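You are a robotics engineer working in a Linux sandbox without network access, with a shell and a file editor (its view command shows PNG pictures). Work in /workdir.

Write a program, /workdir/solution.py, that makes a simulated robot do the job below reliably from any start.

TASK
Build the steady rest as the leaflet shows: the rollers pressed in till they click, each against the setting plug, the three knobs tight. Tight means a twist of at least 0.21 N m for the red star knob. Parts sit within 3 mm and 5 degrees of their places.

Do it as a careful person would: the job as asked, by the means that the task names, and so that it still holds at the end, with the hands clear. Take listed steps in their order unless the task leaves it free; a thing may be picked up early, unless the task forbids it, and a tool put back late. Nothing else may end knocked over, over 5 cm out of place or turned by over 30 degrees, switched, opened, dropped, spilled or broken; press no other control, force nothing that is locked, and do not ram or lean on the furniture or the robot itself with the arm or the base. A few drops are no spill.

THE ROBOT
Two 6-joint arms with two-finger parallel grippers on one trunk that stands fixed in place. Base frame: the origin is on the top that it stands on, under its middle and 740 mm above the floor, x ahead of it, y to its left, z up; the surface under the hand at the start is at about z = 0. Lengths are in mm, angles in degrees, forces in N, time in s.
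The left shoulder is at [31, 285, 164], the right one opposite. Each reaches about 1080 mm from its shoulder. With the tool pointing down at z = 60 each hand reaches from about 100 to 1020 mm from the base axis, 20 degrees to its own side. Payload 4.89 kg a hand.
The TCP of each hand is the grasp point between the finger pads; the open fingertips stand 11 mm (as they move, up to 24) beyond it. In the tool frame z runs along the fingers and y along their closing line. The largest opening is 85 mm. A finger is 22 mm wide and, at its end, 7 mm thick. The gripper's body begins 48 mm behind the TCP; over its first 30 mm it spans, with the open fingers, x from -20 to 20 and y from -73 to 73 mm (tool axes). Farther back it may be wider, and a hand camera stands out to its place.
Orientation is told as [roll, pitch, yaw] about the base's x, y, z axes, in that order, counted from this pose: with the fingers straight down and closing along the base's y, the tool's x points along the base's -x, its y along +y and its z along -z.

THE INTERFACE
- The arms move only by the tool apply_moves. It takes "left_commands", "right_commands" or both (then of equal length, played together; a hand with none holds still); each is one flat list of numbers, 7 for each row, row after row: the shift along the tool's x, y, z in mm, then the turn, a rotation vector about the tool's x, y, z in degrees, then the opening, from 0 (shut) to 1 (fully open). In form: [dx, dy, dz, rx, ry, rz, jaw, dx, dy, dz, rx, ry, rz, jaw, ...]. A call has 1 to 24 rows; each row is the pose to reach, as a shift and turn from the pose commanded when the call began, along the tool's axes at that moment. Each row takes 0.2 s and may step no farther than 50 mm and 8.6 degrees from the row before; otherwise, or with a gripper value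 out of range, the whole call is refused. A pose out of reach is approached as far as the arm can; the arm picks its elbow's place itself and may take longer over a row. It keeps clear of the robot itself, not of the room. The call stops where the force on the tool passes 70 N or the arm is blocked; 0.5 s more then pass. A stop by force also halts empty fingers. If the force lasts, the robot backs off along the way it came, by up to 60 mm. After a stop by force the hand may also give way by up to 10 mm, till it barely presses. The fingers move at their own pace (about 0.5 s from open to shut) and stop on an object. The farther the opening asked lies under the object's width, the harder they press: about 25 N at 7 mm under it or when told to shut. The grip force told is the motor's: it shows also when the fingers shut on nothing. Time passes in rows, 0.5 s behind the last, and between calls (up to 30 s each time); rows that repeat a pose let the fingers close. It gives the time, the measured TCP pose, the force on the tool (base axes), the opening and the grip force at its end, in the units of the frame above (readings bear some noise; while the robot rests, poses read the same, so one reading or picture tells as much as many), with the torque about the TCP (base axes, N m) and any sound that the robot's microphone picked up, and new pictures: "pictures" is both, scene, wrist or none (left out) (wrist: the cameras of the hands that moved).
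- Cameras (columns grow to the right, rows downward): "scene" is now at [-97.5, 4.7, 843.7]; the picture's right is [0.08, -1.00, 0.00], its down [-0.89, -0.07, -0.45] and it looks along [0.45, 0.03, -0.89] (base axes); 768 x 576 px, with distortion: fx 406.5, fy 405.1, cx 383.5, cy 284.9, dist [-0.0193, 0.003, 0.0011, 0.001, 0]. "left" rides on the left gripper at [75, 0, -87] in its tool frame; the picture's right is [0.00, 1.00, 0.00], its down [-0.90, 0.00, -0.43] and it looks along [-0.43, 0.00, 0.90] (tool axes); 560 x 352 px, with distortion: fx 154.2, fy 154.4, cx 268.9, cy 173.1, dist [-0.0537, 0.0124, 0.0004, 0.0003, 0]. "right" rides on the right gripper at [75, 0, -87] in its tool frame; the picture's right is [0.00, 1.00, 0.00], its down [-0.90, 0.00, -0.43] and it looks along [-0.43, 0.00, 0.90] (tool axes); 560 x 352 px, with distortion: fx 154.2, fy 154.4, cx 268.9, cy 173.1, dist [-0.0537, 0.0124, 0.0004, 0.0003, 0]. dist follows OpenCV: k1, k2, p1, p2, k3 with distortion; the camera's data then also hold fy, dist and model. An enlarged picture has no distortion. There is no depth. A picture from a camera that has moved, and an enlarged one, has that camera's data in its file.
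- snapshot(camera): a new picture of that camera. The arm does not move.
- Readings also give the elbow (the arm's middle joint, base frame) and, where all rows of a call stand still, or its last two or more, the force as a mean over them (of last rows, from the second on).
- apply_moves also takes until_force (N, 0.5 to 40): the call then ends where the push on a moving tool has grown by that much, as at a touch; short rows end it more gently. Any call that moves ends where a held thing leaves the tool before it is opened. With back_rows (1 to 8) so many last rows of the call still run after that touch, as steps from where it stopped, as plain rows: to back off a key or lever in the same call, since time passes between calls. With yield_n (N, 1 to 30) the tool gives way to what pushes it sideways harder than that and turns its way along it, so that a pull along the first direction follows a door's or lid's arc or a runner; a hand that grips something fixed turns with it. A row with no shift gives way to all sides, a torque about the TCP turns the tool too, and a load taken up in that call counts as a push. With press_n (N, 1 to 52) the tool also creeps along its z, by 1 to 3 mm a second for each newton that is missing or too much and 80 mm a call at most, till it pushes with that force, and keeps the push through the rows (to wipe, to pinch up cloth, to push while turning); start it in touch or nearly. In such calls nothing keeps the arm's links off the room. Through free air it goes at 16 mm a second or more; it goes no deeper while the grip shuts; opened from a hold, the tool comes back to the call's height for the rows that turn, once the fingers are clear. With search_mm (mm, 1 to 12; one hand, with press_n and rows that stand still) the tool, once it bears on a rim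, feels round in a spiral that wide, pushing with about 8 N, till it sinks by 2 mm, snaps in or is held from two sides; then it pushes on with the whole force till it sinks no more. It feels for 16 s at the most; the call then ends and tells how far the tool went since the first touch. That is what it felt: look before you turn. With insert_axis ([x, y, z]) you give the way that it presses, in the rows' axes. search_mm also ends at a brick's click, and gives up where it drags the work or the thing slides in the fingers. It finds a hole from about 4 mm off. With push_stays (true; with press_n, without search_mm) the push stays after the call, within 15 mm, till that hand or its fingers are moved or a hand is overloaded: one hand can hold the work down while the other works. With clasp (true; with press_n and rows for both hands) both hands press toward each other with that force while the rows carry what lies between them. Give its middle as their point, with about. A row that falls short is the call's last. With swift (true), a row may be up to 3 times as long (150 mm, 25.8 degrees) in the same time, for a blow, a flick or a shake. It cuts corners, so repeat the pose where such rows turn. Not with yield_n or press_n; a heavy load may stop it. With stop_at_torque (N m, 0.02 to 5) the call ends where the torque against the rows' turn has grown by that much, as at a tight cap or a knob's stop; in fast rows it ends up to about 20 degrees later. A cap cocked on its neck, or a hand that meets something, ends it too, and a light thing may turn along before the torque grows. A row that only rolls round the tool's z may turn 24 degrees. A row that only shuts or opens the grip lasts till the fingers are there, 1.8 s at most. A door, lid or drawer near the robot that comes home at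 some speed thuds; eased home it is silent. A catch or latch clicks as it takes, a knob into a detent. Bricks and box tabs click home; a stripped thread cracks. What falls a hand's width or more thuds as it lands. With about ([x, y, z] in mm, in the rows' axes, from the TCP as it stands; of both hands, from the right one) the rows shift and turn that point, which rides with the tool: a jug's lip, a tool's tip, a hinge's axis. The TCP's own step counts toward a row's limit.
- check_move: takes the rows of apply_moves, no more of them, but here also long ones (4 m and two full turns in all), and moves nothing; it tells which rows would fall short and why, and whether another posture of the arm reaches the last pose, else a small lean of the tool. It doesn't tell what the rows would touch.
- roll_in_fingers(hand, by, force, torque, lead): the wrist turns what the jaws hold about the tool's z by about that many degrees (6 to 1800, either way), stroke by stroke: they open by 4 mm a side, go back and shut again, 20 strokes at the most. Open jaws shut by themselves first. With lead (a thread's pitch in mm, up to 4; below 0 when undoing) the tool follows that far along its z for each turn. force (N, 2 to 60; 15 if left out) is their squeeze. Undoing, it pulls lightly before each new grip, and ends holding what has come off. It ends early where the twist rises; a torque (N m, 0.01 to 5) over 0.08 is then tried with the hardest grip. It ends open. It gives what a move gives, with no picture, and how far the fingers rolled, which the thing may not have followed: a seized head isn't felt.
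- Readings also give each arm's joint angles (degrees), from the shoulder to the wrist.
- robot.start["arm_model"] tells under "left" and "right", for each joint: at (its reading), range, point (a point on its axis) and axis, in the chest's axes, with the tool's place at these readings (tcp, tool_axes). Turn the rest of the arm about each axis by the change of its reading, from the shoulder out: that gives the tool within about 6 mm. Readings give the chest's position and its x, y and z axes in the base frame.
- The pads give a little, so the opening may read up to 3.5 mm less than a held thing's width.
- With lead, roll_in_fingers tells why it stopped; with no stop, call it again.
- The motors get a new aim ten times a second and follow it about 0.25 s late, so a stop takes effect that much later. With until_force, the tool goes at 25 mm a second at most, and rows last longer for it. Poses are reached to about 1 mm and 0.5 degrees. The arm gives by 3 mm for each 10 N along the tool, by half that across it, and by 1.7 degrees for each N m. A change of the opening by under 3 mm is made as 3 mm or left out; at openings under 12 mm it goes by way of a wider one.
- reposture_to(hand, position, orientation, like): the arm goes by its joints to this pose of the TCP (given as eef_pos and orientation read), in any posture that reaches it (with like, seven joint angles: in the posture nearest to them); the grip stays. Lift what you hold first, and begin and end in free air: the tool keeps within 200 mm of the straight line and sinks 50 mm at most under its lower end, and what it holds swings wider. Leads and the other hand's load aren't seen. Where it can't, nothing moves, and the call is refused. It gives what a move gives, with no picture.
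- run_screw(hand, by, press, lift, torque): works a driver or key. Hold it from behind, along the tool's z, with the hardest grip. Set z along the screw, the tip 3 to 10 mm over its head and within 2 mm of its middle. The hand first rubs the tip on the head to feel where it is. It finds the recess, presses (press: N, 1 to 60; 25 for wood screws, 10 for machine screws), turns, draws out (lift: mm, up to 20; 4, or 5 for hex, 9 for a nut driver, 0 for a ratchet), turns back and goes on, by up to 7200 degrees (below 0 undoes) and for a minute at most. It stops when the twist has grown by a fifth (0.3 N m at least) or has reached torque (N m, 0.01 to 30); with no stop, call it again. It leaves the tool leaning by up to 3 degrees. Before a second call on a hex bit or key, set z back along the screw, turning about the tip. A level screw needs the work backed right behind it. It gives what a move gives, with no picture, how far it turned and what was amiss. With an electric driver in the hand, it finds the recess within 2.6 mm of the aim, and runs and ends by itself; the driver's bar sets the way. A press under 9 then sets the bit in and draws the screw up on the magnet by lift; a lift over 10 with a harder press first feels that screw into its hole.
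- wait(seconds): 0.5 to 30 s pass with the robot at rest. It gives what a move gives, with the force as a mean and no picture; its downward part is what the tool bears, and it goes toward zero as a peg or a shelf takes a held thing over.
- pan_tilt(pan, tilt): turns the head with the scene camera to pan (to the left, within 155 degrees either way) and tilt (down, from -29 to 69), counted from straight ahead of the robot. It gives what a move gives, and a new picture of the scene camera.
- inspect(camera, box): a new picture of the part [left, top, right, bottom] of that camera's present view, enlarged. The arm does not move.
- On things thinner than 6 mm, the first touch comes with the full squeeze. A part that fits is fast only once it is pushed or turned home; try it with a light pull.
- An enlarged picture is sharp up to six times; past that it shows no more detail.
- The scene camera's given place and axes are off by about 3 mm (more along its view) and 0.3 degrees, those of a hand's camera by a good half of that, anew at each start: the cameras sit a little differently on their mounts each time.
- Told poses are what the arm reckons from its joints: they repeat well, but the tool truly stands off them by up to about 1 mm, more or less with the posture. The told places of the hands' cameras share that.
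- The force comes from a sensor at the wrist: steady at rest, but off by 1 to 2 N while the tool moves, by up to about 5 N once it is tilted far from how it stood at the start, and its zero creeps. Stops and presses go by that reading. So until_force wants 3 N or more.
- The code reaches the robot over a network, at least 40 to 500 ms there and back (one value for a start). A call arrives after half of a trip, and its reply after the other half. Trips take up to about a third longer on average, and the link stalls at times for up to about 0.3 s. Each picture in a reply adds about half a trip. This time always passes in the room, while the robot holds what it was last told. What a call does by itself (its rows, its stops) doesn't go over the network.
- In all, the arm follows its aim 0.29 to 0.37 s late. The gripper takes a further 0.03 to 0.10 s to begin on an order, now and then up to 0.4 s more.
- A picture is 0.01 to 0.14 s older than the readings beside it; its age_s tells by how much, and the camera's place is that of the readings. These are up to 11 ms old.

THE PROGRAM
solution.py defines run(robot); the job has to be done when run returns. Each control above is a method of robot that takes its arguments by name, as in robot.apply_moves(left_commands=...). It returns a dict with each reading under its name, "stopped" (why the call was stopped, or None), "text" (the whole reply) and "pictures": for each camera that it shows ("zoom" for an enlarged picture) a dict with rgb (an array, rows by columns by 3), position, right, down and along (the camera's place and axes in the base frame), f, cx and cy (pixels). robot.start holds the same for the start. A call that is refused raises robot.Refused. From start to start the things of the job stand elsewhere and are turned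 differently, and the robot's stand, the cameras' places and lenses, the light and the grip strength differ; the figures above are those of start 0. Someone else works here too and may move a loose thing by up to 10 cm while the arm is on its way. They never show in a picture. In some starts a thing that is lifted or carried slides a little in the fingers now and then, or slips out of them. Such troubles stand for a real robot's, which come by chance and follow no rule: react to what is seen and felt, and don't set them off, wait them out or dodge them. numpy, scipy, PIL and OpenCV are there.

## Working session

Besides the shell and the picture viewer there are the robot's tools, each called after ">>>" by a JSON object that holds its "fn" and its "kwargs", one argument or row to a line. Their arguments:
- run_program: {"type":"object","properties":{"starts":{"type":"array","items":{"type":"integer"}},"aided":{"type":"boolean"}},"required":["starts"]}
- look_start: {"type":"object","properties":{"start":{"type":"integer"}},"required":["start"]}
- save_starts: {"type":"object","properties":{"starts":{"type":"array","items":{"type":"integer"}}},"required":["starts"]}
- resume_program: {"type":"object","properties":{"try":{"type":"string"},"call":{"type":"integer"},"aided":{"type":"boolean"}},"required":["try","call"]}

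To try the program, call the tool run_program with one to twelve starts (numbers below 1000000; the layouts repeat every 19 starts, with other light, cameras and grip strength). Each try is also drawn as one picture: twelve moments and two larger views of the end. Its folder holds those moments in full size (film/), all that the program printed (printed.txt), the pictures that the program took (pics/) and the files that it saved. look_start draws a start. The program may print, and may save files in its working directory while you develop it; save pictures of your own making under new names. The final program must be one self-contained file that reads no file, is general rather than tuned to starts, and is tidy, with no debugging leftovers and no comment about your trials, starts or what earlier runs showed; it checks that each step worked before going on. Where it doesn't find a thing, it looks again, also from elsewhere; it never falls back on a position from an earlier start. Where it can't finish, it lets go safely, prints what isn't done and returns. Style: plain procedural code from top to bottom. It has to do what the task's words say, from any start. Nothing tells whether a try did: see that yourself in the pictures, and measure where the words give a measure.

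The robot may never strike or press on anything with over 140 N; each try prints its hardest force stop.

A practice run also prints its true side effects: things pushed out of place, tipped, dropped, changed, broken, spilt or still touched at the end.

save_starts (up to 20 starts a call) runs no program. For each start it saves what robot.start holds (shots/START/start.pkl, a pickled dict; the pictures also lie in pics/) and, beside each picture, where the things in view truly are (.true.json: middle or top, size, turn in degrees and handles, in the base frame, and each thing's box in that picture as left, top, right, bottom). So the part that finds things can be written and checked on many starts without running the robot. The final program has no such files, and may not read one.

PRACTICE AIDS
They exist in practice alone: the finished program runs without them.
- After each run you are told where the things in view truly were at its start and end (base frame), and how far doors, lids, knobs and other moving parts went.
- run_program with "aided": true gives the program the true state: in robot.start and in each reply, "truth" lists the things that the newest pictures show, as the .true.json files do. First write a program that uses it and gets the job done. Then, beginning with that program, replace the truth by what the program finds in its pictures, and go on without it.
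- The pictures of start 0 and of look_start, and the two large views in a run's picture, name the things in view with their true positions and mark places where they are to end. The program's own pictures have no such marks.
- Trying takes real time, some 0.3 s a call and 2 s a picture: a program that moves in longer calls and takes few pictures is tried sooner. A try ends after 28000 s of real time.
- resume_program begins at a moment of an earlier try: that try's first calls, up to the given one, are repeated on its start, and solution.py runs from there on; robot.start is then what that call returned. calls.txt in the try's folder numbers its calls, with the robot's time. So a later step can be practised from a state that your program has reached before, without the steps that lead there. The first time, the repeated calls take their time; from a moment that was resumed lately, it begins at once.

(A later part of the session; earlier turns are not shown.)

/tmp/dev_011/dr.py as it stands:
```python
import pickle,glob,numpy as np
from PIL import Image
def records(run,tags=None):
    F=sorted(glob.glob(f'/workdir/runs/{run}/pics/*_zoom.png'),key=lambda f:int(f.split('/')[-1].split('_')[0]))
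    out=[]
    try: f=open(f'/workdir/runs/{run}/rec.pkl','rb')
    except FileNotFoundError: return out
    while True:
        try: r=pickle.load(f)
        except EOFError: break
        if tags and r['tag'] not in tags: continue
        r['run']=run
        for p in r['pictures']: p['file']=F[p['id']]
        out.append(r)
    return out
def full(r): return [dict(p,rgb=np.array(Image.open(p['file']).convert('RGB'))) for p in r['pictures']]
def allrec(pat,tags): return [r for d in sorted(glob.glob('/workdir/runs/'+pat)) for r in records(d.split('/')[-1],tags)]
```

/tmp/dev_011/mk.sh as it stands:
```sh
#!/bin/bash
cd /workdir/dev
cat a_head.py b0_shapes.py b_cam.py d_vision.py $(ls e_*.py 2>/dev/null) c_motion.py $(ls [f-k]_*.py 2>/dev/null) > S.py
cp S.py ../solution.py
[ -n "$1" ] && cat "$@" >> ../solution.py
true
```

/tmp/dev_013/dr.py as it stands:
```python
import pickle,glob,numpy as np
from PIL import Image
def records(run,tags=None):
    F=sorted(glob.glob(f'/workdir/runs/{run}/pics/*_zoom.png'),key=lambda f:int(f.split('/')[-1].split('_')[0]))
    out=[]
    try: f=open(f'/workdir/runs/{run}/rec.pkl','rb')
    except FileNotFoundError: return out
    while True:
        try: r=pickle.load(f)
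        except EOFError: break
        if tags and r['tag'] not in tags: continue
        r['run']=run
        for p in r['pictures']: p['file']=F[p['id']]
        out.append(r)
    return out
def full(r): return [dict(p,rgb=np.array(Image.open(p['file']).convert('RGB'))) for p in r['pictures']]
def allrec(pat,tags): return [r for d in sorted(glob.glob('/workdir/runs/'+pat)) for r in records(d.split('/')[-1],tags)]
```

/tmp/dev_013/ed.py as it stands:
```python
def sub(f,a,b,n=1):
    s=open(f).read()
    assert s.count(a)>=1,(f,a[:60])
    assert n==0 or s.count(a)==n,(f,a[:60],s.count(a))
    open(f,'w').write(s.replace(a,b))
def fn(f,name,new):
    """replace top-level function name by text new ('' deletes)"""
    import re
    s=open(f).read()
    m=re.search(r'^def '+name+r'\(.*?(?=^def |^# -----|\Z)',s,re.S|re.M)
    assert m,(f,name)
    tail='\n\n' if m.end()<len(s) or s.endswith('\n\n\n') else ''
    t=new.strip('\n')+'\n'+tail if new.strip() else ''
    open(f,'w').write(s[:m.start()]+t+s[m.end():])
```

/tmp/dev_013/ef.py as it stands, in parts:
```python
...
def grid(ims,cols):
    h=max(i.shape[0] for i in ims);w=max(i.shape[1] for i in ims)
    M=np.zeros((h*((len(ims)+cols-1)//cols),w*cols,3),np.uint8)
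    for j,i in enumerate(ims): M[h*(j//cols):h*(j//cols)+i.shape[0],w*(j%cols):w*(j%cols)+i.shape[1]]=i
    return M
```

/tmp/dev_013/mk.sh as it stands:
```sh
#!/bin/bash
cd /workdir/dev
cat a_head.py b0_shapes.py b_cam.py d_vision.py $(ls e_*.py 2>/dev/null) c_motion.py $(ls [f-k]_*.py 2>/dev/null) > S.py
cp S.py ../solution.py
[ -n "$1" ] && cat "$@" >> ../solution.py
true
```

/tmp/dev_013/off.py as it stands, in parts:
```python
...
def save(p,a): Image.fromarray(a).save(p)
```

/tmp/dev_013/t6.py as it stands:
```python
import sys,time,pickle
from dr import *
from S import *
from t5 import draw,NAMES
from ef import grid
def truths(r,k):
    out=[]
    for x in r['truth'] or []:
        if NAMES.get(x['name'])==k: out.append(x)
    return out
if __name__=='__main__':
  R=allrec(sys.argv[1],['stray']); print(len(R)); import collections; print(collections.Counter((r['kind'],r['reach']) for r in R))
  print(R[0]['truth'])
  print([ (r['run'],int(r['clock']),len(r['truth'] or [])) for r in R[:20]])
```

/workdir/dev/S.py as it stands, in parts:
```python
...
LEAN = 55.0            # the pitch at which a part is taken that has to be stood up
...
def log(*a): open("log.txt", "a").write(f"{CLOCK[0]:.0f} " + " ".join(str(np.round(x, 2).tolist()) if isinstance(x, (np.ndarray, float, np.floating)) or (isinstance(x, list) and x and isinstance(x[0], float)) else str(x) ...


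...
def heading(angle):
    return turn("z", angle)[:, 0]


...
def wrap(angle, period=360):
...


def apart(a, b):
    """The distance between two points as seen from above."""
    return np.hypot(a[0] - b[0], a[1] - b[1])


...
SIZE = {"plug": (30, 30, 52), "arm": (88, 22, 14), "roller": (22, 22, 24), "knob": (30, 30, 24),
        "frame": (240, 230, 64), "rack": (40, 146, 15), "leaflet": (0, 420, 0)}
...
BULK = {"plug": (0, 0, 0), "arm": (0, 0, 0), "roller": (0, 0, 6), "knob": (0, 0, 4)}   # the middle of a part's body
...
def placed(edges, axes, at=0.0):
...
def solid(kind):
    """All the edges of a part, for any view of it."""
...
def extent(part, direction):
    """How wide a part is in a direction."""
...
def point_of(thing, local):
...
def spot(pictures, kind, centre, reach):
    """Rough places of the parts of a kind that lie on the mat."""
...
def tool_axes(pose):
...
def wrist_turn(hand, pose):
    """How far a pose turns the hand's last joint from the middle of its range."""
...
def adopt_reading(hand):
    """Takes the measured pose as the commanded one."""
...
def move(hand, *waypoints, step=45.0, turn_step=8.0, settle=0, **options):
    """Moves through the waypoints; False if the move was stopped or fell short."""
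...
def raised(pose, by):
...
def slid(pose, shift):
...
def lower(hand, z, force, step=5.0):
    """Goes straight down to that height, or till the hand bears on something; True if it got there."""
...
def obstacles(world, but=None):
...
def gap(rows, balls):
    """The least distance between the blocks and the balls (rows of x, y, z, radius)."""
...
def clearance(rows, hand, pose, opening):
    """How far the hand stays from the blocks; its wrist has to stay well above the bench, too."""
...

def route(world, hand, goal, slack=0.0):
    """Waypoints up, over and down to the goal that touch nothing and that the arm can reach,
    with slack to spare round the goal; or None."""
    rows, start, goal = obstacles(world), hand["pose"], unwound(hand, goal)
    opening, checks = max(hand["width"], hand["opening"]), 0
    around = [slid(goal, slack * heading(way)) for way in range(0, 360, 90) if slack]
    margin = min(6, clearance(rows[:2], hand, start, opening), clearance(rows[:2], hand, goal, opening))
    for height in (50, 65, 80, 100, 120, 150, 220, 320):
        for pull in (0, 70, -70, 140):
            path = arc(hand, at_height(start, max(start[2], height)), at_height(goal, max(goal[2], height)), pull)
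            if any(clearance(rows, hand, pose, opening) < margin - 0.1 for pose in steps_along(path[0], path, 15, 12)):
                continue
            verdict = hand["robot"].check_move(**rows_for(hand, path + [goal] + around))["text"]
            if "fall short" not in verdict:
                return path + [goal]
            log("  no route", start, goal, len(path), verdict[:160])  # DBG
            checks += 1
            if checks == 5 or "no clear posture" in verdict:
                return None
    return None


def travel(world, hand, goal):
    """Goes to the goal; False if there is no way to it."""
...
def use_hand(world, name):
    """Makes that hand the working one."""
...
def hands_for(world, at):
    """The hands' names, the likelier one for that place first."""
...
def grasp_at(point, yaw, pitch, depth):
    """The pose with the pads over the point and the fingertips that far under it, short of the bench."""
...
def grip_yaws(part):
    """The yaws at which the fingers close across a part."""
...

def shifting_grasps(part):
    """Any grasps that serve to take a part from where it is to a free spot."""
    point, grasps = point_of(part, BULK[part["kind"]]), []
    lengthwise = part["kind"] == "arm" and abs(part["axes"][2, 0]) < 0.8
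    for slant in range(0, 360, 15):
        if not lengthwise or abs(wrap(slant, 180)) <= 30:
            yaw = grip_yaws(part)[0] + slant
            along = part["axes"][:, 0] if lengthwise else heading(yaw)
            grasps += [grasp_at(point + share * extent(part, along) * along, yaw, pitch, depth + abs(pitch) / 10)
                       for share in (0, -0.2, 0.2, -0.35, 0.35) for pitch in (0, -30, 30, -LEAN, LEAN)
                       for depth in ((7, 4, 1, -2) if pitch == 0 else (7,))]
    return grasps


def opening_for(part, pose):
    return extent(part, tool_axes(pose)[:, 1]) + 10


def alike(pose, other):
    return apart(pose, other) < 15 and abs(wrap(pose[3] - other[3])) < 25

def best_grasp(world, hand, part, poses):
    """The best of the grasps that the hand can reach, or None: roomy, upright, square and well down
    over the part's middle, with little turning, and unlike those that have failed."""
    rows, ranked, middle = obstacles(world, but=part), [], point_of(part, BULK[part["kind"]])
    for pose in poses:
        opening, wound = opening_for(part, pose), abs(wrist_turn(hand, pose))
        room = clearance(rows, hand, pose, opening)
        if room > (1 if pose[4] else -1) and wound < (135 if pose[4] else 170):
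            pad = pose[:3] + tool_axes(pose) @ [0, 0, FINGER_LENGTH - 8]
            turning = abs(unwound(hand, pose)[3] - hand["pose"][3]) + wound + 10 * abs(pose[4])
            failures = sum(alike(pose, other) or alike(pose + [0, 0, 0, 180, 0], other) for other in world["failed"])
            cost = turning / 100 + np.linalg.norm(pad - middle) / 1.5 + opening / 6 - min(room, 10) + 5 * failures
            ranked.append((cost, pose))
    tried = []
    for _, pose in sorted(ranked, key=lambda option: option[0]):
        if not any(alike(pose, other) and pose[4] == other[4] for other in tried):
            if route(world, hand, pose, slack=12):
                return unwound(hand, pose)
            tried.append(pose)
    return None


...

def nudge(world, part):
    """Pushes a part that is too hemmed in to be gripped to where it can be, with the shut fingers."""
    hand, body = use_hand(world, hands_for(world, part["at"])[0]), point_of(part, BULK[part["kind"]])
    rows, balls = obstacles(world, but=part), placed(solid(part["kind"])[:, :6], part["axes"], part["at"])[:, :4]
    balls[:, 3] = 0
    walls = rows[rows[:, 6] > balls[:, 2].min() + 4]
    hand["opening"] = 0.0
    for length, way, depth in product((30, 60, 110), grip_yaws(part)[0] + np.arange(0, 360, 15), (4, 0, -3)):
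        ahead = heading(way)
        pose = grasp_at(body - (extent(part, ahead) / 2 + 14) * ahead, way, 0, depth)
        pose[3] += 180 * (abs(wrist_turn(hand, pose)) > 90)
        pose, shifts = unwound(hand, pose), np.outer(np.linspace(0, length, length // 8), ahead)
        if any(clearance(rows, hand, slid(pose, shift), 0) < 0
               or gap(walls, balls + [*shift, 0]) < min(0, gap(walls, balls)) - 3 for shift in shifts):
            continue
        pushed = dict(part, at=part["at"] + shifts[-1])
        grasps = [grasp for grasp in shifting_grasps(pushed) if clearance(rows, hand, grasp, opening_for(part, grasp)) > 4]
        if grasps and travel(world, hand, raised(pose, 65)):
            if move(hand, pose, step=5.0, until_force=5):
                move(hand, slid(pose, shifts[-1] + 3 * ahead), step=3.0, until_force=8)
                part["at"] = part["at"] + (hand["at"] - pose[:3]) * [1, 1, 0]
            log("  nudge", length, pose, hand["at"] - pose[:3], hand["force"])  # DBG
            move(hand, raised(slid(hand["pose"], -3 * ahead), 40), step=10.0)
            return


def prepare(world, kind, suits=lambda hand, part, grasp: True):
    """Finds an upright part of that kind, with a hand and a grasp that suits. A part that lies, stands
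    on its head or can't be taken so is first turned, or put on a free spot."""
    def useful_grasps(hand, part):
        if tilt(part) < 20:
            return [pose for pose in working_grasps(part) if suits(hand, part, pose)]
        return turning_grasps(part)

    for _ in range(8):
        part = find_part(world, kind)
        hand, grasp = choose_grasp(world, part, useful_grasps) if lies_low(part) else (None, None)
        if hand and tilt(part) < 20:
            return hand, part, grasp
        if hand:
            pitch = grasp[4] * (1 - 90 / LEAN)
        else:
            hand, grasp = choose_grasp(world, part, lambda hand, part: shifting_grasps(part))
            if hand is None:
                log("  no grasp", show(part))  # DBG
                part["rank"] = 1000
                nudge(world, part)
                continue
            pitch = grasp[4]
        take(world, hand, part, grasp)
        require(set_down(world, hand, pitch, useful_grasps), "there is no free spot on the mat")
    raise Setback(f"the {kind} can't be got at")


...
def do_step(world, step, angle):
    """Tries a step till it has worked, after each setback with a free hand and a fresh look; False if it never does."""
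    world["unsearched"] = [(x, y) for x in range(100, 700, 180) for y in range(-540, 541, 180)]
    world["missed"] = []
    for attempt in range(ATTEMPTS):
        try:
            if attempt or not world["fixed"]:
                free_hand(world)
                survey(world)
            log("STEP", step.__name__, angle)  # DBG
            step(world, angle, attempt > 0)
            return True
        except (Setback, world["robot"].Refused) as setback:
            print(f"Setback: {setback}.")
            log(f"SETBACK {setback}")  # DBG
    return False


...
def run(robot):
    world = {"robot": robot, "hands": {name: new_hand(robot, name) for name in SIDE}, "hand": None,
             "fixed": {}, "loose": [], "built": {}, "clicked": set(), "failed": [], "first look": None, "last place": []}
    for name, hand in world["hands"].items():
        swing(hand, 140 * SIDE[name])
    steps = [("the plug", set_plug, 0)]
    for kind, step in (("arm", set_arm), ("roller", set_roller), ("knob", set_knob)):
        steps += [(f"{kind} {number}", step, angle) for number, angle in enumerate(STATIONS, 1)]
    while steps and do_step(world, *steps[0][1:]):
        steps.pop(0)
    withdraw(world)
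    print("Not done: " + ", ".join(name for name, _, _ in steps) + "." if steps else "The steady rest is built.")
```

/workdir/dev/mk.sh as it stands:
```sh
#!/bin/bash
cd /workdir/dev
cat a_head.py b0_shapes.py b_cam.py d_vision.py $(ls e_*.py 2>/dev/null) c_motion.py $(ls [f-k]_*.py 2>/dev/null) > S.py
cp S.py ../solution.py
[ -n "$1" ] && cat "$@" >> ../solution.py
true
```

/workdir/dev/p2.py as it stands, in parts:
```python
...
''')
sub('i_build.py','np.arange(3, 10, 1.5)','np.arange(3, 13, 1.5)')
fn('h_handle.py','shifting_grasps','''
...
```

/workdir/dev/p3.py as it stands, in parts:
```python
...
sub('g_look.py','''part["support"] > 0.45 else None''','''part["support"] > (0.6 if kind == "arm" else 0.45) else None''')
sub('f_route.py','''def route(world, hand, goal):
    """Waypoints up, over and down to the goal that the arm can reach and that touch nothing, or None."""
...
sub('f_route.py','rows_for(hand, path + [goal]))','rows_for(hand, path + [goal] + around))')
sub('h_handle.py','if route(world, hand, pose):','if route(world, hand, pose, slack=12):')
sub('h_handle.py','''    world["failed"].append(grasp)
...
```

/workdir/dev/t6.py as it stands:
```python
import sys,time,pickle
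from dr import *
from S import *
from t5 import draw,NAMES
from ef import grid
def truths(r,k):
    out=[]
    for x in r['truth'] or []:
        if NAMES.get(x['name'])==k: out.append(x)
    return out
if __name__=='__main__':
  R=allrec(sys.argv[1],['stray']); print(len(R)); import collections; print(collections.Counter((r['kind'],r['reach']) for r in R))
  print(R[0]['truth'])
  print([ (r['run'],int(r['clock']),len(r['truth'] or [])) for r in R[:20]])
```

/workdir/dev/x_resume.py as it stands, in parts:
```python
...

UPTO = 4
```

```bash
cd /workdir/dev && cat > p4.py <<'EOF'
from ed import *
fn('h_handle.py','shifting_grasps','''
def shifting_grasps(part):
    """Any grasps that serve to take a part from where it is to a free spot.
    An arm may be met aslant at the end that is nearer to the wrist: the pads then square it up."""
    point, grasps = point_of(part, BULK[part["kind"]]), []
    lengthwise = part["kind"] == "arm" and abs(part["axes"][2, 0]) < 0.8
    for slant, share, pitch in product(range(0, 360, 15), (0, -0.2, 0.2, -0.37, 0.37), (0, -20, 20, -42, 42, LEAN)):
        yaw, aslant = grip_yaws(part)[0] + slant, abs(wrap(slant, 180)) * lengthwise
        along = share * (part["axes"][:, 0] if lengthwise else heading(yaw))
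        if aslant == 0 or (aslant <= 45 and abs(share) > 0.3 and pitch * along @ heading(yaw) >= 0):
            grasps += [grasp_at(point + along * extent(part, along / (share or 1)), yaw, pitch, depth + abs(pitch) / 10)
                       for depth in ((7, 4, 1, -2) if pitch == 0 else (7,))]
    return grasps
'''.replace('''along = share * (part["axes"][:, 0] if lengthwise else heading(yaw))''','''along = part["axes"][:, 0] if lengthwise else heading(yaw)''').replace('pitch * along @','share * pitch * along @').replace('along * extent(part, along / (share or 1))','share * extent(part, along) * along'))
fn('h_handle.py','opening_for','''
def opening_for(part, pose):
    across = tool_axes(pose)[:, 1]
    beyond_pads = 36 * abs(across @ part["axes"][:, 0]) if part["kind"] == "arm" else 0
    return extent(part, across) - beyond_pads + 10
''')
sub('h_handle.py','if route(world, hand, pose, slack=12):','if route(world, dict(hand, opening=opening_for(part, pose)), pose, spare=True):')
sub('h_handle.py','opening / 6','opening / 4')
sub('f_route.py','goal, slack=0.0):','goal, spare=False):')
sub('f_route.py','''    """Waypoints up, over and down to the goal that touch nothing and that the arm can reach,
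    with slack to spare round the goal; or None."""''','''    """Waypoints up, over and down to the goal that touch nothing and that the arm can reach, or None.
    With spare, it also has to reach all round the goal and above it."""''')
sub('f_route.py','''    around = [slid(goal, slack * heading(way)) for way in range(0, 360, 90) if slack]
''','''    around = [slid(goal, 10 * heading(way)) for way in range(0, 360, 90)] + [raised(goal, by) for by in (15, 30, 45, 65)]
''')
sub('f_route.py','path + [goal] + around)','path + [goal] + spare * around)')
fn('h_handle.py','nudge','''
def drag_free(world, part):
    """Drags a part that is too hemmed in to be gripped toward more room, under the shut fingertips."""
    hand, rows = use_hand(world, hands_for(world, part["at"])[0]), obstacles(world, but=part)
    points = placed(solid(part["kind"])[:, :6], part["axes"], part["at"])[:, :3]
    walls = rows[rows[:, 6] > points[:, 2].min() + 4]
    shift = max((35 * heading(way) for way in range(0, 360, 15)),
                key=lambda shift: sum(gap(walls, np.c_[points + shift * share, [0] * len(points)]) for share in (0.3, 1)))
    top = np.array([*point_of(part, BULK[part["kind"]])[:2], points[:, 2].max()])
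    poses = [grasp_at(top, yaw, 0, 0) for yaw in range(0, 360, 15)]
    poses.sort(key=lambda pose: abs(wrist_turn(hand, pose)) / 100 - min(10, clearance(rows, hand, pose, 0)))
    hand["opening"] = 0.0
    if any(travel(world, hand, raised(pose, 25)) for pose in poses[:6]):
        if not lower(hand, poses[0][2] - 12, 4, step=1.5):
            move(hand, raised(hand["pose"], -1.5))
            move(hand, slid(hand["pose"], shift), step=3.0, until_force=15)
            log("  drag", shift, hand["at"] - poses[0][:3], hand["force"])  # DBG
            part["at"] = part["at"] + shift / 2
        move(hand, raised(hand["pose"], 30), step=10.0)
''')
sub('h_handle.py','nudge(world, part)','drag_free(world, part)')
EOF
python p4.py && ./mk.sh x_resume.py; python lint.py S.py; sed -n '/^def shifting_grasps/,/^def alike/p' h_handle.py
```

```text
unused top: []
long: [482, 539, 555, 800, 1083, 1088, 1215, 1273, 1361, 1628]
def shifting_grasps(part):
    """Any grasps that serve to take a part from where it is to a free spot.
    An arm may be met aslant at the end that is nearer to the wrist: the pads then square it up."""
    point, grasps = point_of(part, BULK[part["kind"]]), []
    lengthwise = part["kind"] == "arm" and abs(part["axes"][2, 0]) < 0.8
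    for slant, share, pitch in product(range(0, 360, 15), (0, -0.2, 0.2, -0.37, 0.37), (0, -20, 20, -42, 42, LEAN)):
        yaw, aslant = grip_yaws(part)[0] + slant, abs(wrap(slant, 180)) * lengthwise
        along = part["axes"][:, 0] if lengthwise else heading(yaw)
        if aslant == 0 or (aslant <= 45 and abs(share) > 0.3 and share * pitch * along @ heading(yaw) >= 0):
            grasps += [grasp_at(point + share * extent(part, along) * along, yaw, pitch, depth + abs(pitch) / 10)
                       for depth in ((7, 4, 1, -2) if pitch == 0 else (7,))]
    return grasps


def opening_for(part, pose):
    across = tool_axes(pose)[:, 1]
    beyond_pads = 36 * abs(across @ part["axes"][:, 0]) if part["kind"] == "arm" else 0
    return extent(part, across) - beyond_pads + 10


def alike(pose, other):
```

>>> {"fn": "resume_program", "kwargs": {
  "try": "016_start15",
  "call": 232
}}

```text
start 15: the program ran to its end; ended at 634 s after 135 calls; force stops 0; side effects: none; picture: runs/022_start15/film.png
truly, at the start (base frame, mm): setting plug middle [290.0, 12.0, 26.0], turned -42.0 degrees; slotted arm middle [174.0, 189.0, 7.0], turned -64.0 degrees; slotted arm middle [466.0, 384.0, 7.0], turned -53.0 degrees; bronze roller middle [507.0, -68.0, 12.0], turned 171.0 degrees; red star knob middle [384.0, -16.0, 12.0], turned -69.0 degrees; bronze roller middle [409.0, -81.0, 11.0], turned -90.0 degrees; red star knob middle [188.0, 1.0, 12.0], turned 105.0 degrees; bronze roller middle [441.0, -231.0, 12.0], turned 112.0 degrees; red star knob middle [326.0, -77.0, 12.0], turned -85.0 degrees; leaflet middle [668.0, 150.0, 133.0], turned -90.0 degrees; brass clamp collar middle [380.0, -510.0, 7.0], turned -90.0 degrees; centre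 cone middle [280.0, -510.0, 20.0], turned -90.0 degrees
truly, at the end (base frame, mm): setting plug middle [360.0, 190.0, 44.0], turned -49.0 degrees; slotted arm middle [393.0, 133.0, 39.0], turned -60.0 degrees; slotted arm middle [392.0, 246.0, 39.0], turned 60.0 degrees; slotted arm middle [295.0, 190.0, 39.0], turned 180.0 degrees; bronze roller middle [507.0, -68.0, 12.0], turned 171.0 degrees; red star knob middle [384.0, -16.0, 12.0], turned -69.0 degrees; bronze roller middle [409.0, -81.0, 11.0], turned -90.0 degrees; red star knob middle [188.0, 1.0, 12.0], turned 105.0 degrees; bronze roller middle [441.0, -231.0, 12.0], turned 112.0 degrees; red star knob middle [326.0, -77.0, 12.0], turned -85.0 degrees
```

>>> {"fn": "resume_program", "kwargs": {
  "try": "016_start0",
  "call": 219
}}

```text
start 0: the program ran to its end; ended at 961 s after 348 calls; force stops 0; side effects: none; picture: runs/023_start0/film.png
truly, at the start (base frame, mm): setting plug middle [169.0, -140.0, 26.0], turned -123.0 degrees; slotted arm middle [155.0, -50.0, 7.0], turned -14.0 degrees; slotted arm middle [367.0, 312.0, 7.0], turned 82.0 degrees; slotted arm middle [336.0, 226.0, 7.0], turned -169.0 degrees; bronze roller middle [399.0, -158.0, 12.0], turned -180.0 degrees; red star knob middle [281.0, -125.0, 12.0], turned -56.0 degrees; bronze roller middle [608.0, -177.0, 12.0], turned 46.0 degrees; red star knob middle [324.0, -205.0, 12.0], turned 5.0 degrees; bronze roller middle [417.0, -247.0, 12.0], turned 69.0 degrees; red star knob middle [311.0, -258.0, 12.0], turned -140.0 degrees; leaflet middle [649.0, 110.0, 133.0], turned -87.0 degrees; brass clamp collar middle [380.0, -660.0, 7.0], turned -90.0 degrees
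truly, at the end (base frame, mm): setting plug middle [360.0, 40.0, 44.0], turned -103.0 degrees; slotted arm middle [294.0, 40.0, 39.0], turned -180.0 degrees; slotted arm middle [407.0, 147.0, 17.0], turned -29.0 degrees; slotted arm middle [394.0, 98.0, 39.0], turned 60.0 degrees; bronze roller middle [399.0, -158.0, 12.0], turned -180.0 degrees; red star knob middle [281.0, -125.0, 12.0], turned -56.0 degrees; bronze roller middle [608.0, -177.0, 12.0], turned 46.0 degrees; red star knob middle [324.0, -205.0, 12.0], turned 5.0 degrees; bronze roller middle [417.0, -247.0, 12.0], turned 69.0 degrees; red star knob middle [311.0, -258.0, 12.0], turned -140.0 degrees
Setback: the fingers came down on something by the arm.
Setback: the fingers came down on something by the arm.
Setback: the fingers came down on something by the arm.
Setback: the fingers came down on something by the arm.
Setback: the fingers came down on something by the arm.
Setback: the fingers came down on something by the arm.
Setback: the fingers came down on something by the arm.
```

>>> {"fn": "resume_program", "kwargs": {
  "try": "016_start9",
  "call": 323
}}

```text
start 9: the program ran to its end; ended at 819 s after 141 calls; force stops 0; side effects: none; picture: runs/024_start9/film.png
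truly, at the start (base frame, mm): setting plug middle [162.0, -99.0, 26.0], turned 40.0 degrees; slotted arm middle [198.0, 52.0, 7.0], turned -97.0 degrees; slotted arm middle [187.0, 320.0, 7.0], turned 73.0 degrees; slotted arm middle [398.0, 313.0, 7.0], turned 56.0 degrees; bronze roller middle [541.0, -270.0, 12.0], turned 142.0 degrees; red star knob middle [297.0, -218.0, 12.0], turned -83.0 degrees; bronze roller middle [490.0, -267.0, 12.0], turned -153.0 degrees; red star knob middle [357.0, -189.0, 12.0], turned 164.0 degrees; bronze roller middle [561.0, -372.0, 12.0], turned 152.0 degrees; red star knob middle [232.0, -307.0, 12.0], turned 173.0 degrees; leaflet middle [650.0, 17.0, 133.0], turned -91.0 degrees; brass clamp collar middle [380.0, -710.0, 7.0], turned -90.0 degrees
truly, at the end (base frame, mm): setting plug middle [360.0, -10.0, 44.0], turned 3.0 degrees; slotted arm middle [392.0, 45.0, 39.0], turned 60.0 degrees; slotted arm middle [295.0, -10.0, 39.0], turned -180.0 degrees; slotted arm middle [393.0, -67.0, 39.0], turned -60.0 degrees; bronze roller middle [541.0, -270.0, 12.0], turned 142.0 degrees; red star knob middle [297.0, -218.0, 12.0], turned -83.0 degrees; bronze roller middle [490.0, -267.0, 12.0], turned -153.0 degrees; red star knob middle [357.0, -189.0, 12.0], turned 164.0 degrees; bronze roller middle [561.0, -372.0, 12.0], turned 152.0 degrees; red star knob middle [232.0, -307.0, 12.0], turned 173.0 degrees
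```

```bash
cd /workdir/dev && for r in 022_start15 023_start0 024_start9; do echo == $r; grep -v "no route\|^[a-z]\|survey\|changes\|  seat \|STEP\|calib" ../runs/$r/log.txt | cut -c1-170 | sed -n 1,24p; done
```

```text
== 022_start15
478 DONE the plug
485 DONE arm 1
491 DONE arm 2
505   ident arm[171.1, 352.5, 7.0]y61.8t0.0s0.58u0.84 0.4099999964237213
543   grasp left [196.1, 387.68, 23.7, 31.76, 55.0]
557   take arm [196.1, 387.68, 23.7, 31.76, 55.0] [0.9, 0.52, -0.0] 22.0 [0.4, -0.2, 1.4]
567   set down [459.36, 413.3, 23.76, 18.66, 55.0] [460.0, 413.2, 28.4] [0.1, -0.8, -0.1]
577   ident arm[411.7, 397.4, 7.0]y18.2t0.0s0.60u0.88 0.5400000214576721
577   grasp left [394.61, 391.81, 25.0, 18.18, 0.0]
587   take arm [394.61, 391.81, 25.0, 18.18, 0.0] [0.09, 0.09, -0.2] 22.0 [-0.4, 0.3, 0.7]
594   held arm [-0.78, -0.05, 0.0] -0.0 0.92 | [-1.57, -0.04, 0.93] -0.55 0.88
607   insert arm [0.2, -0.05, 23.21] [-0.0, 0.25, 0.01] [0.1, 0.2, -0.7]
616 DONE arm 3
== 023_start0
418 DONE the plug
423 DONE arm 1
429 DONE arm 2
441   ident arm[403.3, 147.8, 7.0]y-28.5t0.0s0.50u0.32 0.33000001311302185
455   stray 40 arm[407.6, 147.0, 17.2]y-28.9t1.3s0.76u0.00
468   stray 15 arm[407.4, 146.9, 17.1]y-29.0t1.2s0.77u0.00
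468   grasp right [378.89, 162.7, 35.71, 106.0, 0.0]
479 SETBACK the fingers came down on something by the arm
526   ident arm[405.3, 149.5, 7.0]y-29.0t0.0s0.48u0.48 0.25999999046325684
536   stray 40 arm[406.7, 146.3, 17.4]y-29.0t5.8s0.78u0.00
549   stray 15 arm[407.0, 146.1, 17.5]y-28.7t5.3s0.75u0.00
549   grasp right [378.41, 161.79, 36.38, 106.25, 0.0]
559 SETBACK the fingers came down on something by the arm
605   ident arm[404.5, 149.1, 7.0]y-28.3t0.0s0.48u0.38 0.3499999940395355
614   stray 40 arm[407.2, 147.3, 17.4]y-28.9t2.5s0.73u0.00
627   stray 15 arm[406.9, 146.0, 17.3]y-28.9t6.8s0.75u0.00
627   grasp right [378.4, 161.73, 36.09, -73.9, 0.0]
635 SETBACK the fingers came down on something by the arm
683   ident arm[404.9, 146.5, 7.0]y-28.3t0.0s0.53u0.36 0.36000001430511475
692   stray 40 arm[407.1, 147.1, 17.2]y-28.9t2.5s0.73u0.00
705   stray 15 arm[406.8, 146.0, 17.6]y-28.8t6.6s0.75u0.00
705   grasp right [378.32, 161.71, 36.32, -73.84, 0.0]
713 SETBACK the fingers came down on something by the arm
759   ident arm[405.1, 149.5, 7.0]y-29.0t0.0s0.47u0.44 0.27000001072883606
== 024_start9
625 DONE the plug
631 DONE arm 1
642   ident arm[403.7, 124.4, 7.0]y-1.5t0.0s0.72u0.82 0.4000000059604645
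699   no grasp arm[403.8, 123.7, 7.0]y-1.5t0.0s0.72u0.82
712   drag [0.0, 35.0, 0.0] [0.64, 33.47, 0.8] [-0.2, -2.3, 3.6]
720   ident arm[186.9, 319.6, 7.0]y72.9t0.0s0.80u0.76 0.3499999940395355
720   grasp right [181.65, 302.41, 25.0, 72.89, 0.0]
732   take arm [181.65, 302.41, 25.0, 72.89, 0.0] [-0.55, 0.49, -0.2] 22.0 [0.0, -0.5, 0.5]
738   held arm [-0.88, -0.0, -0.0] -0.0 0.91 | [-1.71, 0.06, 1.09] -0.43 0.92
751   insert arm [0.81, 0.21, 23.8] [0.61, -0.09, 0.4] [-0.4, 0.5, -1.2]
759 DONE arm 2
771   ident arm[403.8, 157.5, 7.0]y-1.1t0.0s0.76u0.94 0.3799999952316284
771   grasp right [385.78, 157.82, 25.0, -1.14, 0.0]
780   take arm [385.78, 157.82, 25.0, -1.14, 0.0] [0.52, -0.22, 0.3] 22.0 [-0.1, 0.6, 0.8]
785   held arm [-0.02, 0.18, 0.0] 0.0 0.69 | [-0.89, 0.23, 1.33] -0.35 0.83
797   insert arm [0.25, 0.41, 24.46] [0.25, -0.09, -1.24] [0.4, 1.4, -1.2]
806 DONE arm 3
```

```bash
cd /workdir/dev && cat > p5.py <<'EOF'
from ed import *
sub('h_handle.py','''        if room > (1 if pose[4] else -1) and wound < (135 if pose[4] else 170):
''','''        failures = sum(alike(pose, other) or alike(pose + [0, 0, 0, 180, 0], other) for other in world["failed"])
        if room > max(1 if pose[4] else -1, (opening - 45) / 2) and wound < (135 if pose[4] else 170) and failures < 2:
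''')
sub('h_handle.py','''            failures = sum(alike(pose, other) or alike(pose + [0, 0, 0, 180, 0], other) for other in world["failed"])
''','')
sub('i_build.py','''    world["missed"] = []
''','''    world["missed"], world["failed"] = [], []
''')
sub('i_build.py',''' "failed": [], "first''',''' "first''')
EOF
python p5.py && ./mk.sh x_resume.py; python lint.py S.py; grep -n "pan_tilt" ../runs/016_start6/calls.txt | tr '\n' ';'; grep "DROP\|DONE" ../runs/016_start6/log.txt | cut -c1-30 | tr '\n' ';'; echo; grep -n "pan_tilt" ../runs/016_start7/calls.txt | head -6| tr '\n' ';'; grep "DROP\|DONE" ../runs/016_start7/log.txt | cut -c1-30 | tr '\n' ';'
```

```text
unused top: []
long: [482, 539, 555, 800, 1083, 1088, 1215, 1273, 1361]
5:5 19.1 s pan_tilt;42:42 92.1 s pan_tilt;143:143 273.7 s pan_tilt;179:179 347.2 s pan_tilt;254:254 474.6 s pan_tilt;306:306 598.4 s pan_tilt;368:368 705.8 s pan_tilt;518:518 944.0 s pan_tilt;562:562 1028.0 s pan_tilt;657:657 1173.8 s pan_tilt;1026:1026 1719.6 s pan_tilt;1124:1124 1875.9 s pan_tilt;1219:1219 2032.5 s pan_tilt;1312:1312 2169.5 s pan_tilt;1401:1401 2301.8 s pan_tilt;1494:1494 2433.2 s pan_tilt;1550:1550 2523.0 s pan_tilt;1599:1599 2612.0 s pan_tilt;75 DROP False [288.28, 47.06, ;220 DONE the plug;256 DROP True [383.66, 230.94,;299 DONE arm 1;328 DROP True [314.02, 189.87,;372 DONE arm 2;461 DROP False [432.37, 351.87;674 DONE arm 3;786 DONE roller 1;927 DROP True [331.56, 190.09,;986 DONE roller 2;1010 DROP False [372.94, 165.1;
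5:5 18.9 s pan_tilt;42:42 91.8 s pan_tilt;159:159 298.8 s pan_tilt;298:298 522.6 s pan_tilt;366:366 635.2 s pan_tilt;473:473 816.0 s pan_tilt;75 DROP False [251.62, 11.19, ;259 DONE the plug;282 DROP False [197.12, 103.53;439 DONE arm 1;481 DONE arm 2;505 DROP False [288.21, 234.49;592 DONE arm 3;618 DROP True [275.48, 66.58, ;1354 DONE roller 1;1378 DROP False [307.25, -96.9;1772 DONE roller 2;
```

>>> {"fn": "resume_program", "kwargs": {
  "try": "016_start0",
  "call": 219
}}

```text
start 0: the program ran to its end; ended at 4270 s after 2161 calls; force stops 0; side effects: none; picture: runs/025_start0/film.png
truly, at the start (base frame, mm): setting plug middle [169.0, -140.0, 26.0], turned -123.0 degrees; slotted arm middle [155.0, -50.0, 7.0], turned -14.0 degrees; slotted arm middle [367.0, 312.0, 7.0], turned 82.0 degrees; slotted arm middle [336.0, 226.0, 7.0], turned -169.0 degrees; bronze roller middle [399.0, -158.0, 12.0], turned -180.0 degrees; red star knob middle [281.0, -125.0, 12.0], turned -56.0 degrees; bronze roller middle [608.0, -177.0, 12.0], turned 46.0 degrees; red star knob middle [324.0, -205.0, 12.0], turned 5.0 degrees; bronze roller middle [417.0, -247.0, 12.0], turned 69.0 degrees; red star knob middle [311.0, -258.0, 12.0], turned -140.0 degrees; leaflet middle [649.0, 110.0, 133.0], turned -87.0 degrees; brass clamp collar middle [380.0, -660.0, 7.0], turned -90.0 degrees
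truly, at the end (base frame, mm): setting plug middle [360.0, 40.0, 44.0], turned -103.0 degrees; slotted arm middle [294.0, 40.0, 39.0], turned -180.0 degrees; slotted arm middle [407.0, 147.0, 17.0], turned -29.0 degrees; slotted arm middle [396.0, 102.0, 39.0], turned 59.0 degrees; bronze roller middle [399.0, -158.0, 12.0], turned -180.0 degrees; red star knob middle [281.0, -125.0, 12.0], turned -56.0 degrees; bronze roller middle [608.0, -177.0, 12.0], turned 46.0 degrees; red star knob middle [324.0, -205.0, 12.0], turned 5.0 degrees; bronze roller middle [417.0, -247.0, 12.0], turned 69.0 degrees; red star knob middle [311.0, -258.0, 12.0], turned -140.0 degrees
Setback: the arm can't be got at.
Setback: the arm can't be got at.
Setback: the arm can't be got at.
Setback: the arm can't be got at.
Setback: the arm can't be got at.
Setback: the arm can't be got at.
Setback: the arm can't be got at.
```

```bash
cd /workdir/dev; grep -v "no route\|^[a-z]\|survey\|changes\|  seat \|STEP\|calib" ../runs/025_start0/log.txt | cut -c1-170 | sed -n 4,20p; grep -c drag ../runs/025_start0/log.txt; grep drag ../runs/025_start0/log.txt | sed -n '1~8p'; python - <<'EOF'
from t6 import *
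R=[r for r in records('025_start0',['stray']) if r['reach']==15][:1]
Image.fromarray(grid([cv2.resize(p['rgb'],(448,282)) for p in full(R[0])],3)).save('../view/a.png')
EOF
```

```text
439   ident arm[403.4, 147.9, 7.0]y-28.5t0.0s0.51u0.30 0.3199999928474426
453   stray 40 arm[406.9, 145.9, 18.0]y-28.9t9.8s0.75u0.00
466   stray 15 arm[407.4, 147.1, 17.2]y-28.9t2.8s0.75u0.00
507   no grasp arm[408.1, 147.5, 17.2]y-28.9t2.8s0.75u0.00
519   drag [9.06, 33.81, 0.0] [9.29, 35.13, 20.9] [0.2, -0.5, 0.1]
525   ident arm[405.7, 145.7, 7.0]y-28.4t0.0s0.49u0.43 0.5
540   stray 40 arm[408.0, 146.8, 17.9]y-29.1t1.6s0.77u0.00
552   stray 15 arm[408.2, 147.7, 16.9]y-29.1t6.7s0.72u0.00
575   no grasp arm[408.2, 147.7, 16.9]y-29.1t6.7s0.72u0.00
586   drag [9.06, 33.81, 0.0] [8.04, 34.31, 19.84] [0.3, -0.4, 0.6]
592   ident arm[405.6, 148.6, 7.0]y-28.9t0.0s0.41u0.37 0.30000001192092896
602   stray 40 arm[406.6, 146.1, 17.6]y-29.0t8.8s0.74u0.00
615   stray 15 arm[406.9, 146.1, 17.4]y-29.0t5.7s0.73u0.00
639   no grasp arm[406.9, 146.1, 17.4]y-29.0t5.7s0.73u0.00
650   drag [9.06, 33.81, 0.0] [6.84, 34.35, 19.68] [-0.2, -0.3, 0.1]
656   ident arm[407.3, 147.4, 7.0]y-29.1t0.0s0.42u0.41 0.5299999713897705
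665   stray 40 arm[408.2, 148.1, 17.4]y-28.9t9.0s0.69u0.00
56
519   drag [9.06, 33.81, 0.0] [9.29, 35.13, 20.9] [0.2, -0.5, 0.1]
1067   drag [9.06, 33.81, 0.0] [9.55, 34.67, 20.74] [0.0, -0.4, 0.1]
1618   drag [9.06, 33.81, 0.0] [10.41, 35.04, 21.42] [0.6, -0.5, 0.2]
2167   drag [9.06, 33.81, 0.0] [7.71, 33.09, 21.75] [0.4, -0.5, -0.1]
2707   drag [9.06, 33.81, 0.0] [7.48, 36.15, 21.54] [0.8, -0.4, 0.5]
3254   drag [9.06, 33.81, 0.0] [9.3, 34.14, 21.46] [0.6, -0.9, 0.5]
3801   drag [9.06, 33.81, 0.0] [8.64, 34.47, 21.38] [0.5, -1.3, 0.1]
```

View /workdir/view/a.png

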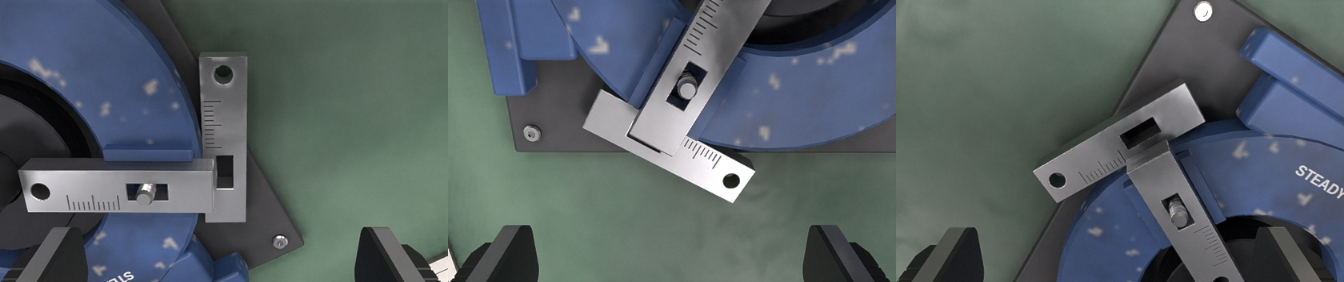

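```bash
cd /workdir/dev && cat > p6.py <<'EOF'
from ed import *
fn('h_handle.py','drag_free','''
def drag_free(world, part):
    """Drags a part that is too hemmed in to be gripped toward more room, under the shut fingertips."""
    hand, rows = use_hand(world, hands_for(world, part["at"])[0]), obstacles(world, but=part)
    points = placed(solid(part["kind"])[:, :6], part["axes"], part["at"])[:, :3]
    walls, balls = rows[rows[:, 6] > points[:, 2].min() + 4], np.c_[points, np.zeros(len(points))]
    shift = max((35 * heading(way) for way in range(0, 360, 15)),
                key=lambda shift: gap(walls, balls + [*shift / 3, 0]) + gap(walls, balls + [*shift, 0]))
    body, along = point_of(part, BULK[part["kind"]]), SIZE[part["kind"]][0] * part["axes"][:, 0]
    poses = [grasp_at(np.array([*(body + share * along)[:2], points[:, 2].max()]), yaw, 0, 0)
             for share in (0, -0.3, 0.3) for yaw in range(0, 360, 15)]
    poses.sort(key=lambda pose: abs(wrist_turn(hand, pose)) / 100 + apart(pose, body) / 10)
    hand["opening"] = 0.0
    for pose in [pose for pose in poses if clearance(rows, hand, pose, 0) > 1][:8]:
        if travel(world, hand, raised(pose, 30)):
            if not lower(hand, pose[2] - 12, 4, step=1.5) and hand["at"][2] < pose[2] + 5:
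                move(hand, raised(hand["pose"], -1.5))
                move(hand, slid(hand["pose"], shift), step=3.0, until_force=15)
                log("  drag", shift, hand["at"] - pose[:3], hand["force"])  # DBG
                part["at"] = part["at"] + shift / 2
            move(hand, raised(hand["pose"], 30), step=10.0)
            return
''')
sub('h_handle.py','for _ in range(8):','for _ in range(6):')
sub('x_resume.py','UPTO = 4','UPTO = 4\nATTEMPTS = 1')
EOF
python p6.py && ./mk.sh x_resume.py; python lint.py S.py
```

```text
unused top: []
long: [482, 539, 555, 800, 1083, 1088, 1276, 1364]
```

>>> {"fn": "resume_program", "kwargs": {
  "try": "016_start0",
  "call": 219
}}

```text
start 0: the program ran to its end; ended at 574 s after 125 calls; force stops 0; side effects: none; picture: runs/026_start0/film.png
truly, at the start (base frame, mm): setting plug middle [169.0, -140.0, 26.0], turned -123.0 degrees; slotted arm middle [155.0, -50.0, 7.0], turned -14.0 degrees; slotted arm middle [367.0, 312.0, 7.0], turned 82.0 degrees; slotted arm middle [336.0, 226.0, 7.0], turned -169.0 degrees; bronze roller middle [399.0, -158.0, 12.0], turned -180.0 degrees; red star knob middle [281.0, -125.0, 12.0], turned -56.0 degrees; bronze roller middle [608.0, -177.0, 12.0], turned 46.0 degrees; red star knob middle [324.0, -205.0, 12.0], turned 5.0 degrees; bronze roller middle [417.0, -247.0, 12.0], turned 69.0 degrees; red star knob middle [311.0, -258.0, 12.0], turned -140.0 degrees; leaflet middle [649.0, 110.0, 133.0], turned -87.0 degrees; brass clamp collar middle [380.0, -660.0, 7.0], turned -90.0 degrees
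truly, at the end (base frame, mm): setting plug middle [360.0, 40.0, 44.0], turned -103.0 degrees; slotted arm middle [294.0, 40.0, 39.0], turned -180.0 degrees; slotted arm middle [408.0, 150.0, 17.0], turned -29.0 degrees; slotted arm middle [394.0, 98.0, 39.0], turned 60.0 degrees; bronze roller middle [399.0, -158.0, 12.0], turned -180.0 degrees; red star knob middle [281.0, -125.0, 12.0], turned -56.0 degrees; bronze roller middle [608.0, -177.0, 12.0], turned 46.0 degrees; red star knob middle [324.0, -205.0, 12.0], turned 5.0 degrees; bronze roller middle [417.0, -247.0, 12.0], turned 69.0 degrees; red star knob middle [311.0, -258.0, 12.0], turned -140.0 degrees
Setback: the fingers came down on something by the arm.
```

```bash
cd /workdir/dev; grep -v "no route\|^[a-z]\|survey\|changes\|  seat \|STEP\|calib" ../runs/026_start0/log.txt | cut -c1-170 | sed -n 4,24p; sed -i 's/UPTO = 4/UPTO = 7/; s/ATTEMPTS = 1/ATTEMPTS = 2/' x_resume.py; ./mk.sh x_resume.py
```

```text
440   ident arm[403.1, 148.0, 7.0]y-28.5t0.0s0.51u0.30 0.33000001311302185
454   stray 40 arm[407.5, 146.8, 17.7]y-28.9t0.6s0.74u0.00
467   stray 15 arm[407.4, 147.0, 17.2]y-29.0t2.2s0.75u0.00
509   no grasp arm[407.8, 147.0, 17.2]y-29.0t2.2s0.75u0.00
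522   drag [9.06, 33.81, 0.0] [9.96, 34.42, -0.78] [0.1, -0.9, 0.2]
528   ident arm[408.5, 150.6, 7.0]y-29.5t0.0s0.45u0.37 0.47999998927116394
537   stray 40 arm[409.4, 151.0, 17.3]y-29.2t9.2s0.74u0.00
550   stray 15 arm[409.3, 150.3, 16.6]y-29.6t2.3s0.79u0.00
550   grasp left [381.03, 166.37, 38.32, -29.56, 0.0]
561 SETBACK the fingers came down on something by the arm
561 GAVE UP arm 3
```

```bash
cd /workdir/dev && python - <<'EOF'
from ed import *
sub('h_handle.py','''                move(hand, raised(hand["pose"], -1.5))
                move(hand, slid(hand["pose"], shift), step=3.0, until_force=15)
''','''                move(hand, *[hand["pose"]] * 4, slid(hand["pose"], shift), step=3.0, press_n=8)
                adopt_reading(hand)
''')
sub('x_resume.py','UPTO = 7','UPTO = 4')
EOF
./mk.sh x_resume.py
```

```text
(no output)
```

>>> {"fn": "resume_program", "kwargs": {
  "try": "016_start0",
  "call": 219
}}

```text
start 0: the program ran to its end; ended at 680 s after 177 calls; force stops 1, the hardest at 70 N; side effects: none; picture: runs/027_start0/film.png
truly, at the start (base frame, mm): setting plug middle [169.0, -140.0, 26.0], turned -123.0 degrees; slotted arm middle [155.0, -50.0, 7.0], turned -14.0 degrees; slotted arm middle [367.0, 312.0, 7.0], turned 82.0 degrees; slotted arm middle [336.0, 226.0, 7.0], turned -169.0 degrees; bronze roller middle [399.0, -158.0, 12.0], turned -180.0 degrees; red star knob middle [281.0, -125.0, 12.0], turned -56.0 degrees; bronze roller middle [608.0, -177.0, 12.0], turned 46.0 degrees; red star knob middle [324.0, -205.0, 12.0], turned 5.0 degrees; bronze roller middle [417.0, -247.0, 12.0], turned 69.0 degrees; red star knob middle [311.0, -258.0, 12.0], turned -140.0 degrees; leaflet middle [649.0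, 110.0, 133.0], turned -87.0 degrees; brass clamp collar middle [380.0, -660.0, 7.0], turned -90.0 degrees
truly, at the end (base frame, mm): setting plug middle [360.0, 40.0, 44.0], turned -103.0 degrees; slotted arm middle [294.0, 40.0, 39.0], turned -180.0 degrees; slotted arm middle [393.0, -18.0, 39.0], turned -60.0 degrees; slotted arm middle [394.0, 98.0, 39.0], turned 60.0 degrees; bronze roller middle [399.0, -158.0, 12.0], turned -180.0 degrees; red star knob middle [281.0, -125.0, 12.0], turned -56.0 degrees; bronze roller middle [608.0, -177.0, 12.0], turned 46.0 degrees; red star knob middle [324.0, -205.0, 12.0], turned 5.0 degrees; bronze roller middle [417.0, -247.0, 12.0], turned 69.0 degrees; red star knob middle [311.0, -258.0, 12.0], turned -140.0 degrees
Setback: the fingers missed the arm.
```

```bash
cd /workdir/dev; grep -v "no route\|^[a-z]\|survey\|changes\|  seat \|STEP\|calib" ../runs/027_start0/log.txt | cut -c1-170 | sed -n 4,24p; sed -i 's/UPTO = 4/UPTO = 7/' x_resume.py; ./mk.sh x_resume.py
```

```text
439   ident arm[403.4, 148.0, 7.0]y-29.1t0.0s0.51u0.37 0.2800000011920929
454   stray 40 arm[407.5, 146.8, 17.3]y-29.0t1.1s0.74u0.00
467   stray 15 arm[407.5, 147.1, 17.2]y-28.9t2.5s0.76u0.00
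509   no grasp arm[408.1, 147.3, 17.2]y-28.9t2.5s0.76u0.00
522   drag [9.06, 33.81, 0.0] [9.95, 34.75, -10.1] [0.0, -0.7, 0.3]
528   ident arm[418.7, 177.3, 7.0]y-8.1t0.0s0.34u0.30 0.1899999976158142
538   stray 40 arm[418.3, 173.5, 11.3]y-9.8t28.5s0.80u0.00
550   stray 15 arm[418.1, 173.4, 11.4]y-10.0t29.8s0.87u0.00
574   grasp right [418.12, 173.43, 36.38, -9.98, 0.0]
583   ! None stopped in row 1 (right hand): the force on the tool passed its limit at 70 N (the readings are from after the stop); the commanded pose is now the measured 
584   take arm [418.12, 173.43, 36.38, -9.98, 0.0] [-0.62, 0.57, 1.72] 0.0 [0.3, -0.2, 0.3]
584 SETBACK the fingers missed the arm
630   ident arm[421.0, 192.1, 7.0]y-6.9t0.0s0.72u0.87 0.5299999713897705
630   grasp right [403.13, 194.23, 25.0, 173.14, 0.0]
638   take arm [403.13, 194.23, 25.0, 173.14, 0.0] [-0.53, 0.17, 0.4] 22.1 [0.5, -0.7, 0.8]
643   held arm [-0.18, 0.17, 0.0] -0.0 0.76 | [-0.85, 0.22, 1.16] -0.47 0.89
655   insert arm [-0.24, 0.11, 24.89] [-0.64, 0.11, -1.01] [0.0, -0.1, -1.3]
663 DONE arm 3
```

>>> {"fn": "resume_program", "kwargs": {
  "try": "016_start6",
  "call": 562
}}

```text
start 6: the program ran to its end; ended at 1355 s after 215 calls; force stops 0; side effects: none; picture: runs/028_start6/film.png
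truly, at the start (base frame, mm): setting plug middle [263.0, 4.0, 26.0], turned 62.0 degrees; slotted arm middle [163.0, 222.0, 7.0], turned -133.0 degrees; bronze roller middle [432.0, 66.0, 12.0], turned 41.0 degrees; red star knob middle [326.0, -14.0, 12.0], turned -104.0 degrees; bronze roller middle [359.0, 38.0, 12.0], turned 166.0 degrees; red star knob middle [388.0, -36.0, 12.0], turned 44.0 degrees; bronze roller middle [577.0, -129.0, 12.0], turned 153.0 degrees; red star knob middle [315.0, -155.0, 12.0], turned -64.0 degrees; leaflet middle [636.0, 177.0, 133.0], turned -95.0 degrees
truly, at the end (base frame, mm): setting plug middle [360.0, 190.0, 44.0], turned -148.0 degrees; slotted arm middle [296.0, 190.0, 39.0], turned -180.0 degrees; slotted arm middle [395.0, 251.0, 39.0], turned 59.0 degrees; slotted arm middle [392.0, 134.0, 39.0], turned -60.0 degrees; bronze roller middle [332.0, 190.0, 47.0], turned 172.0 degrees; red star knob middle [326.0, -14.0, 12.0], turned -104.0 degrees; bronze roller middle [377.0, 220.0, 47.0], turned -119.0 degrees; red star knob middle [388.0, -36.0, 12.0], turned 44.0 degrees; bronze roller middle [374.0, 165.0, 47.0], turned 19.0 degrees; red star knob middle [315.0, -155.0, 12.0], turned -64.0 degrees
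```

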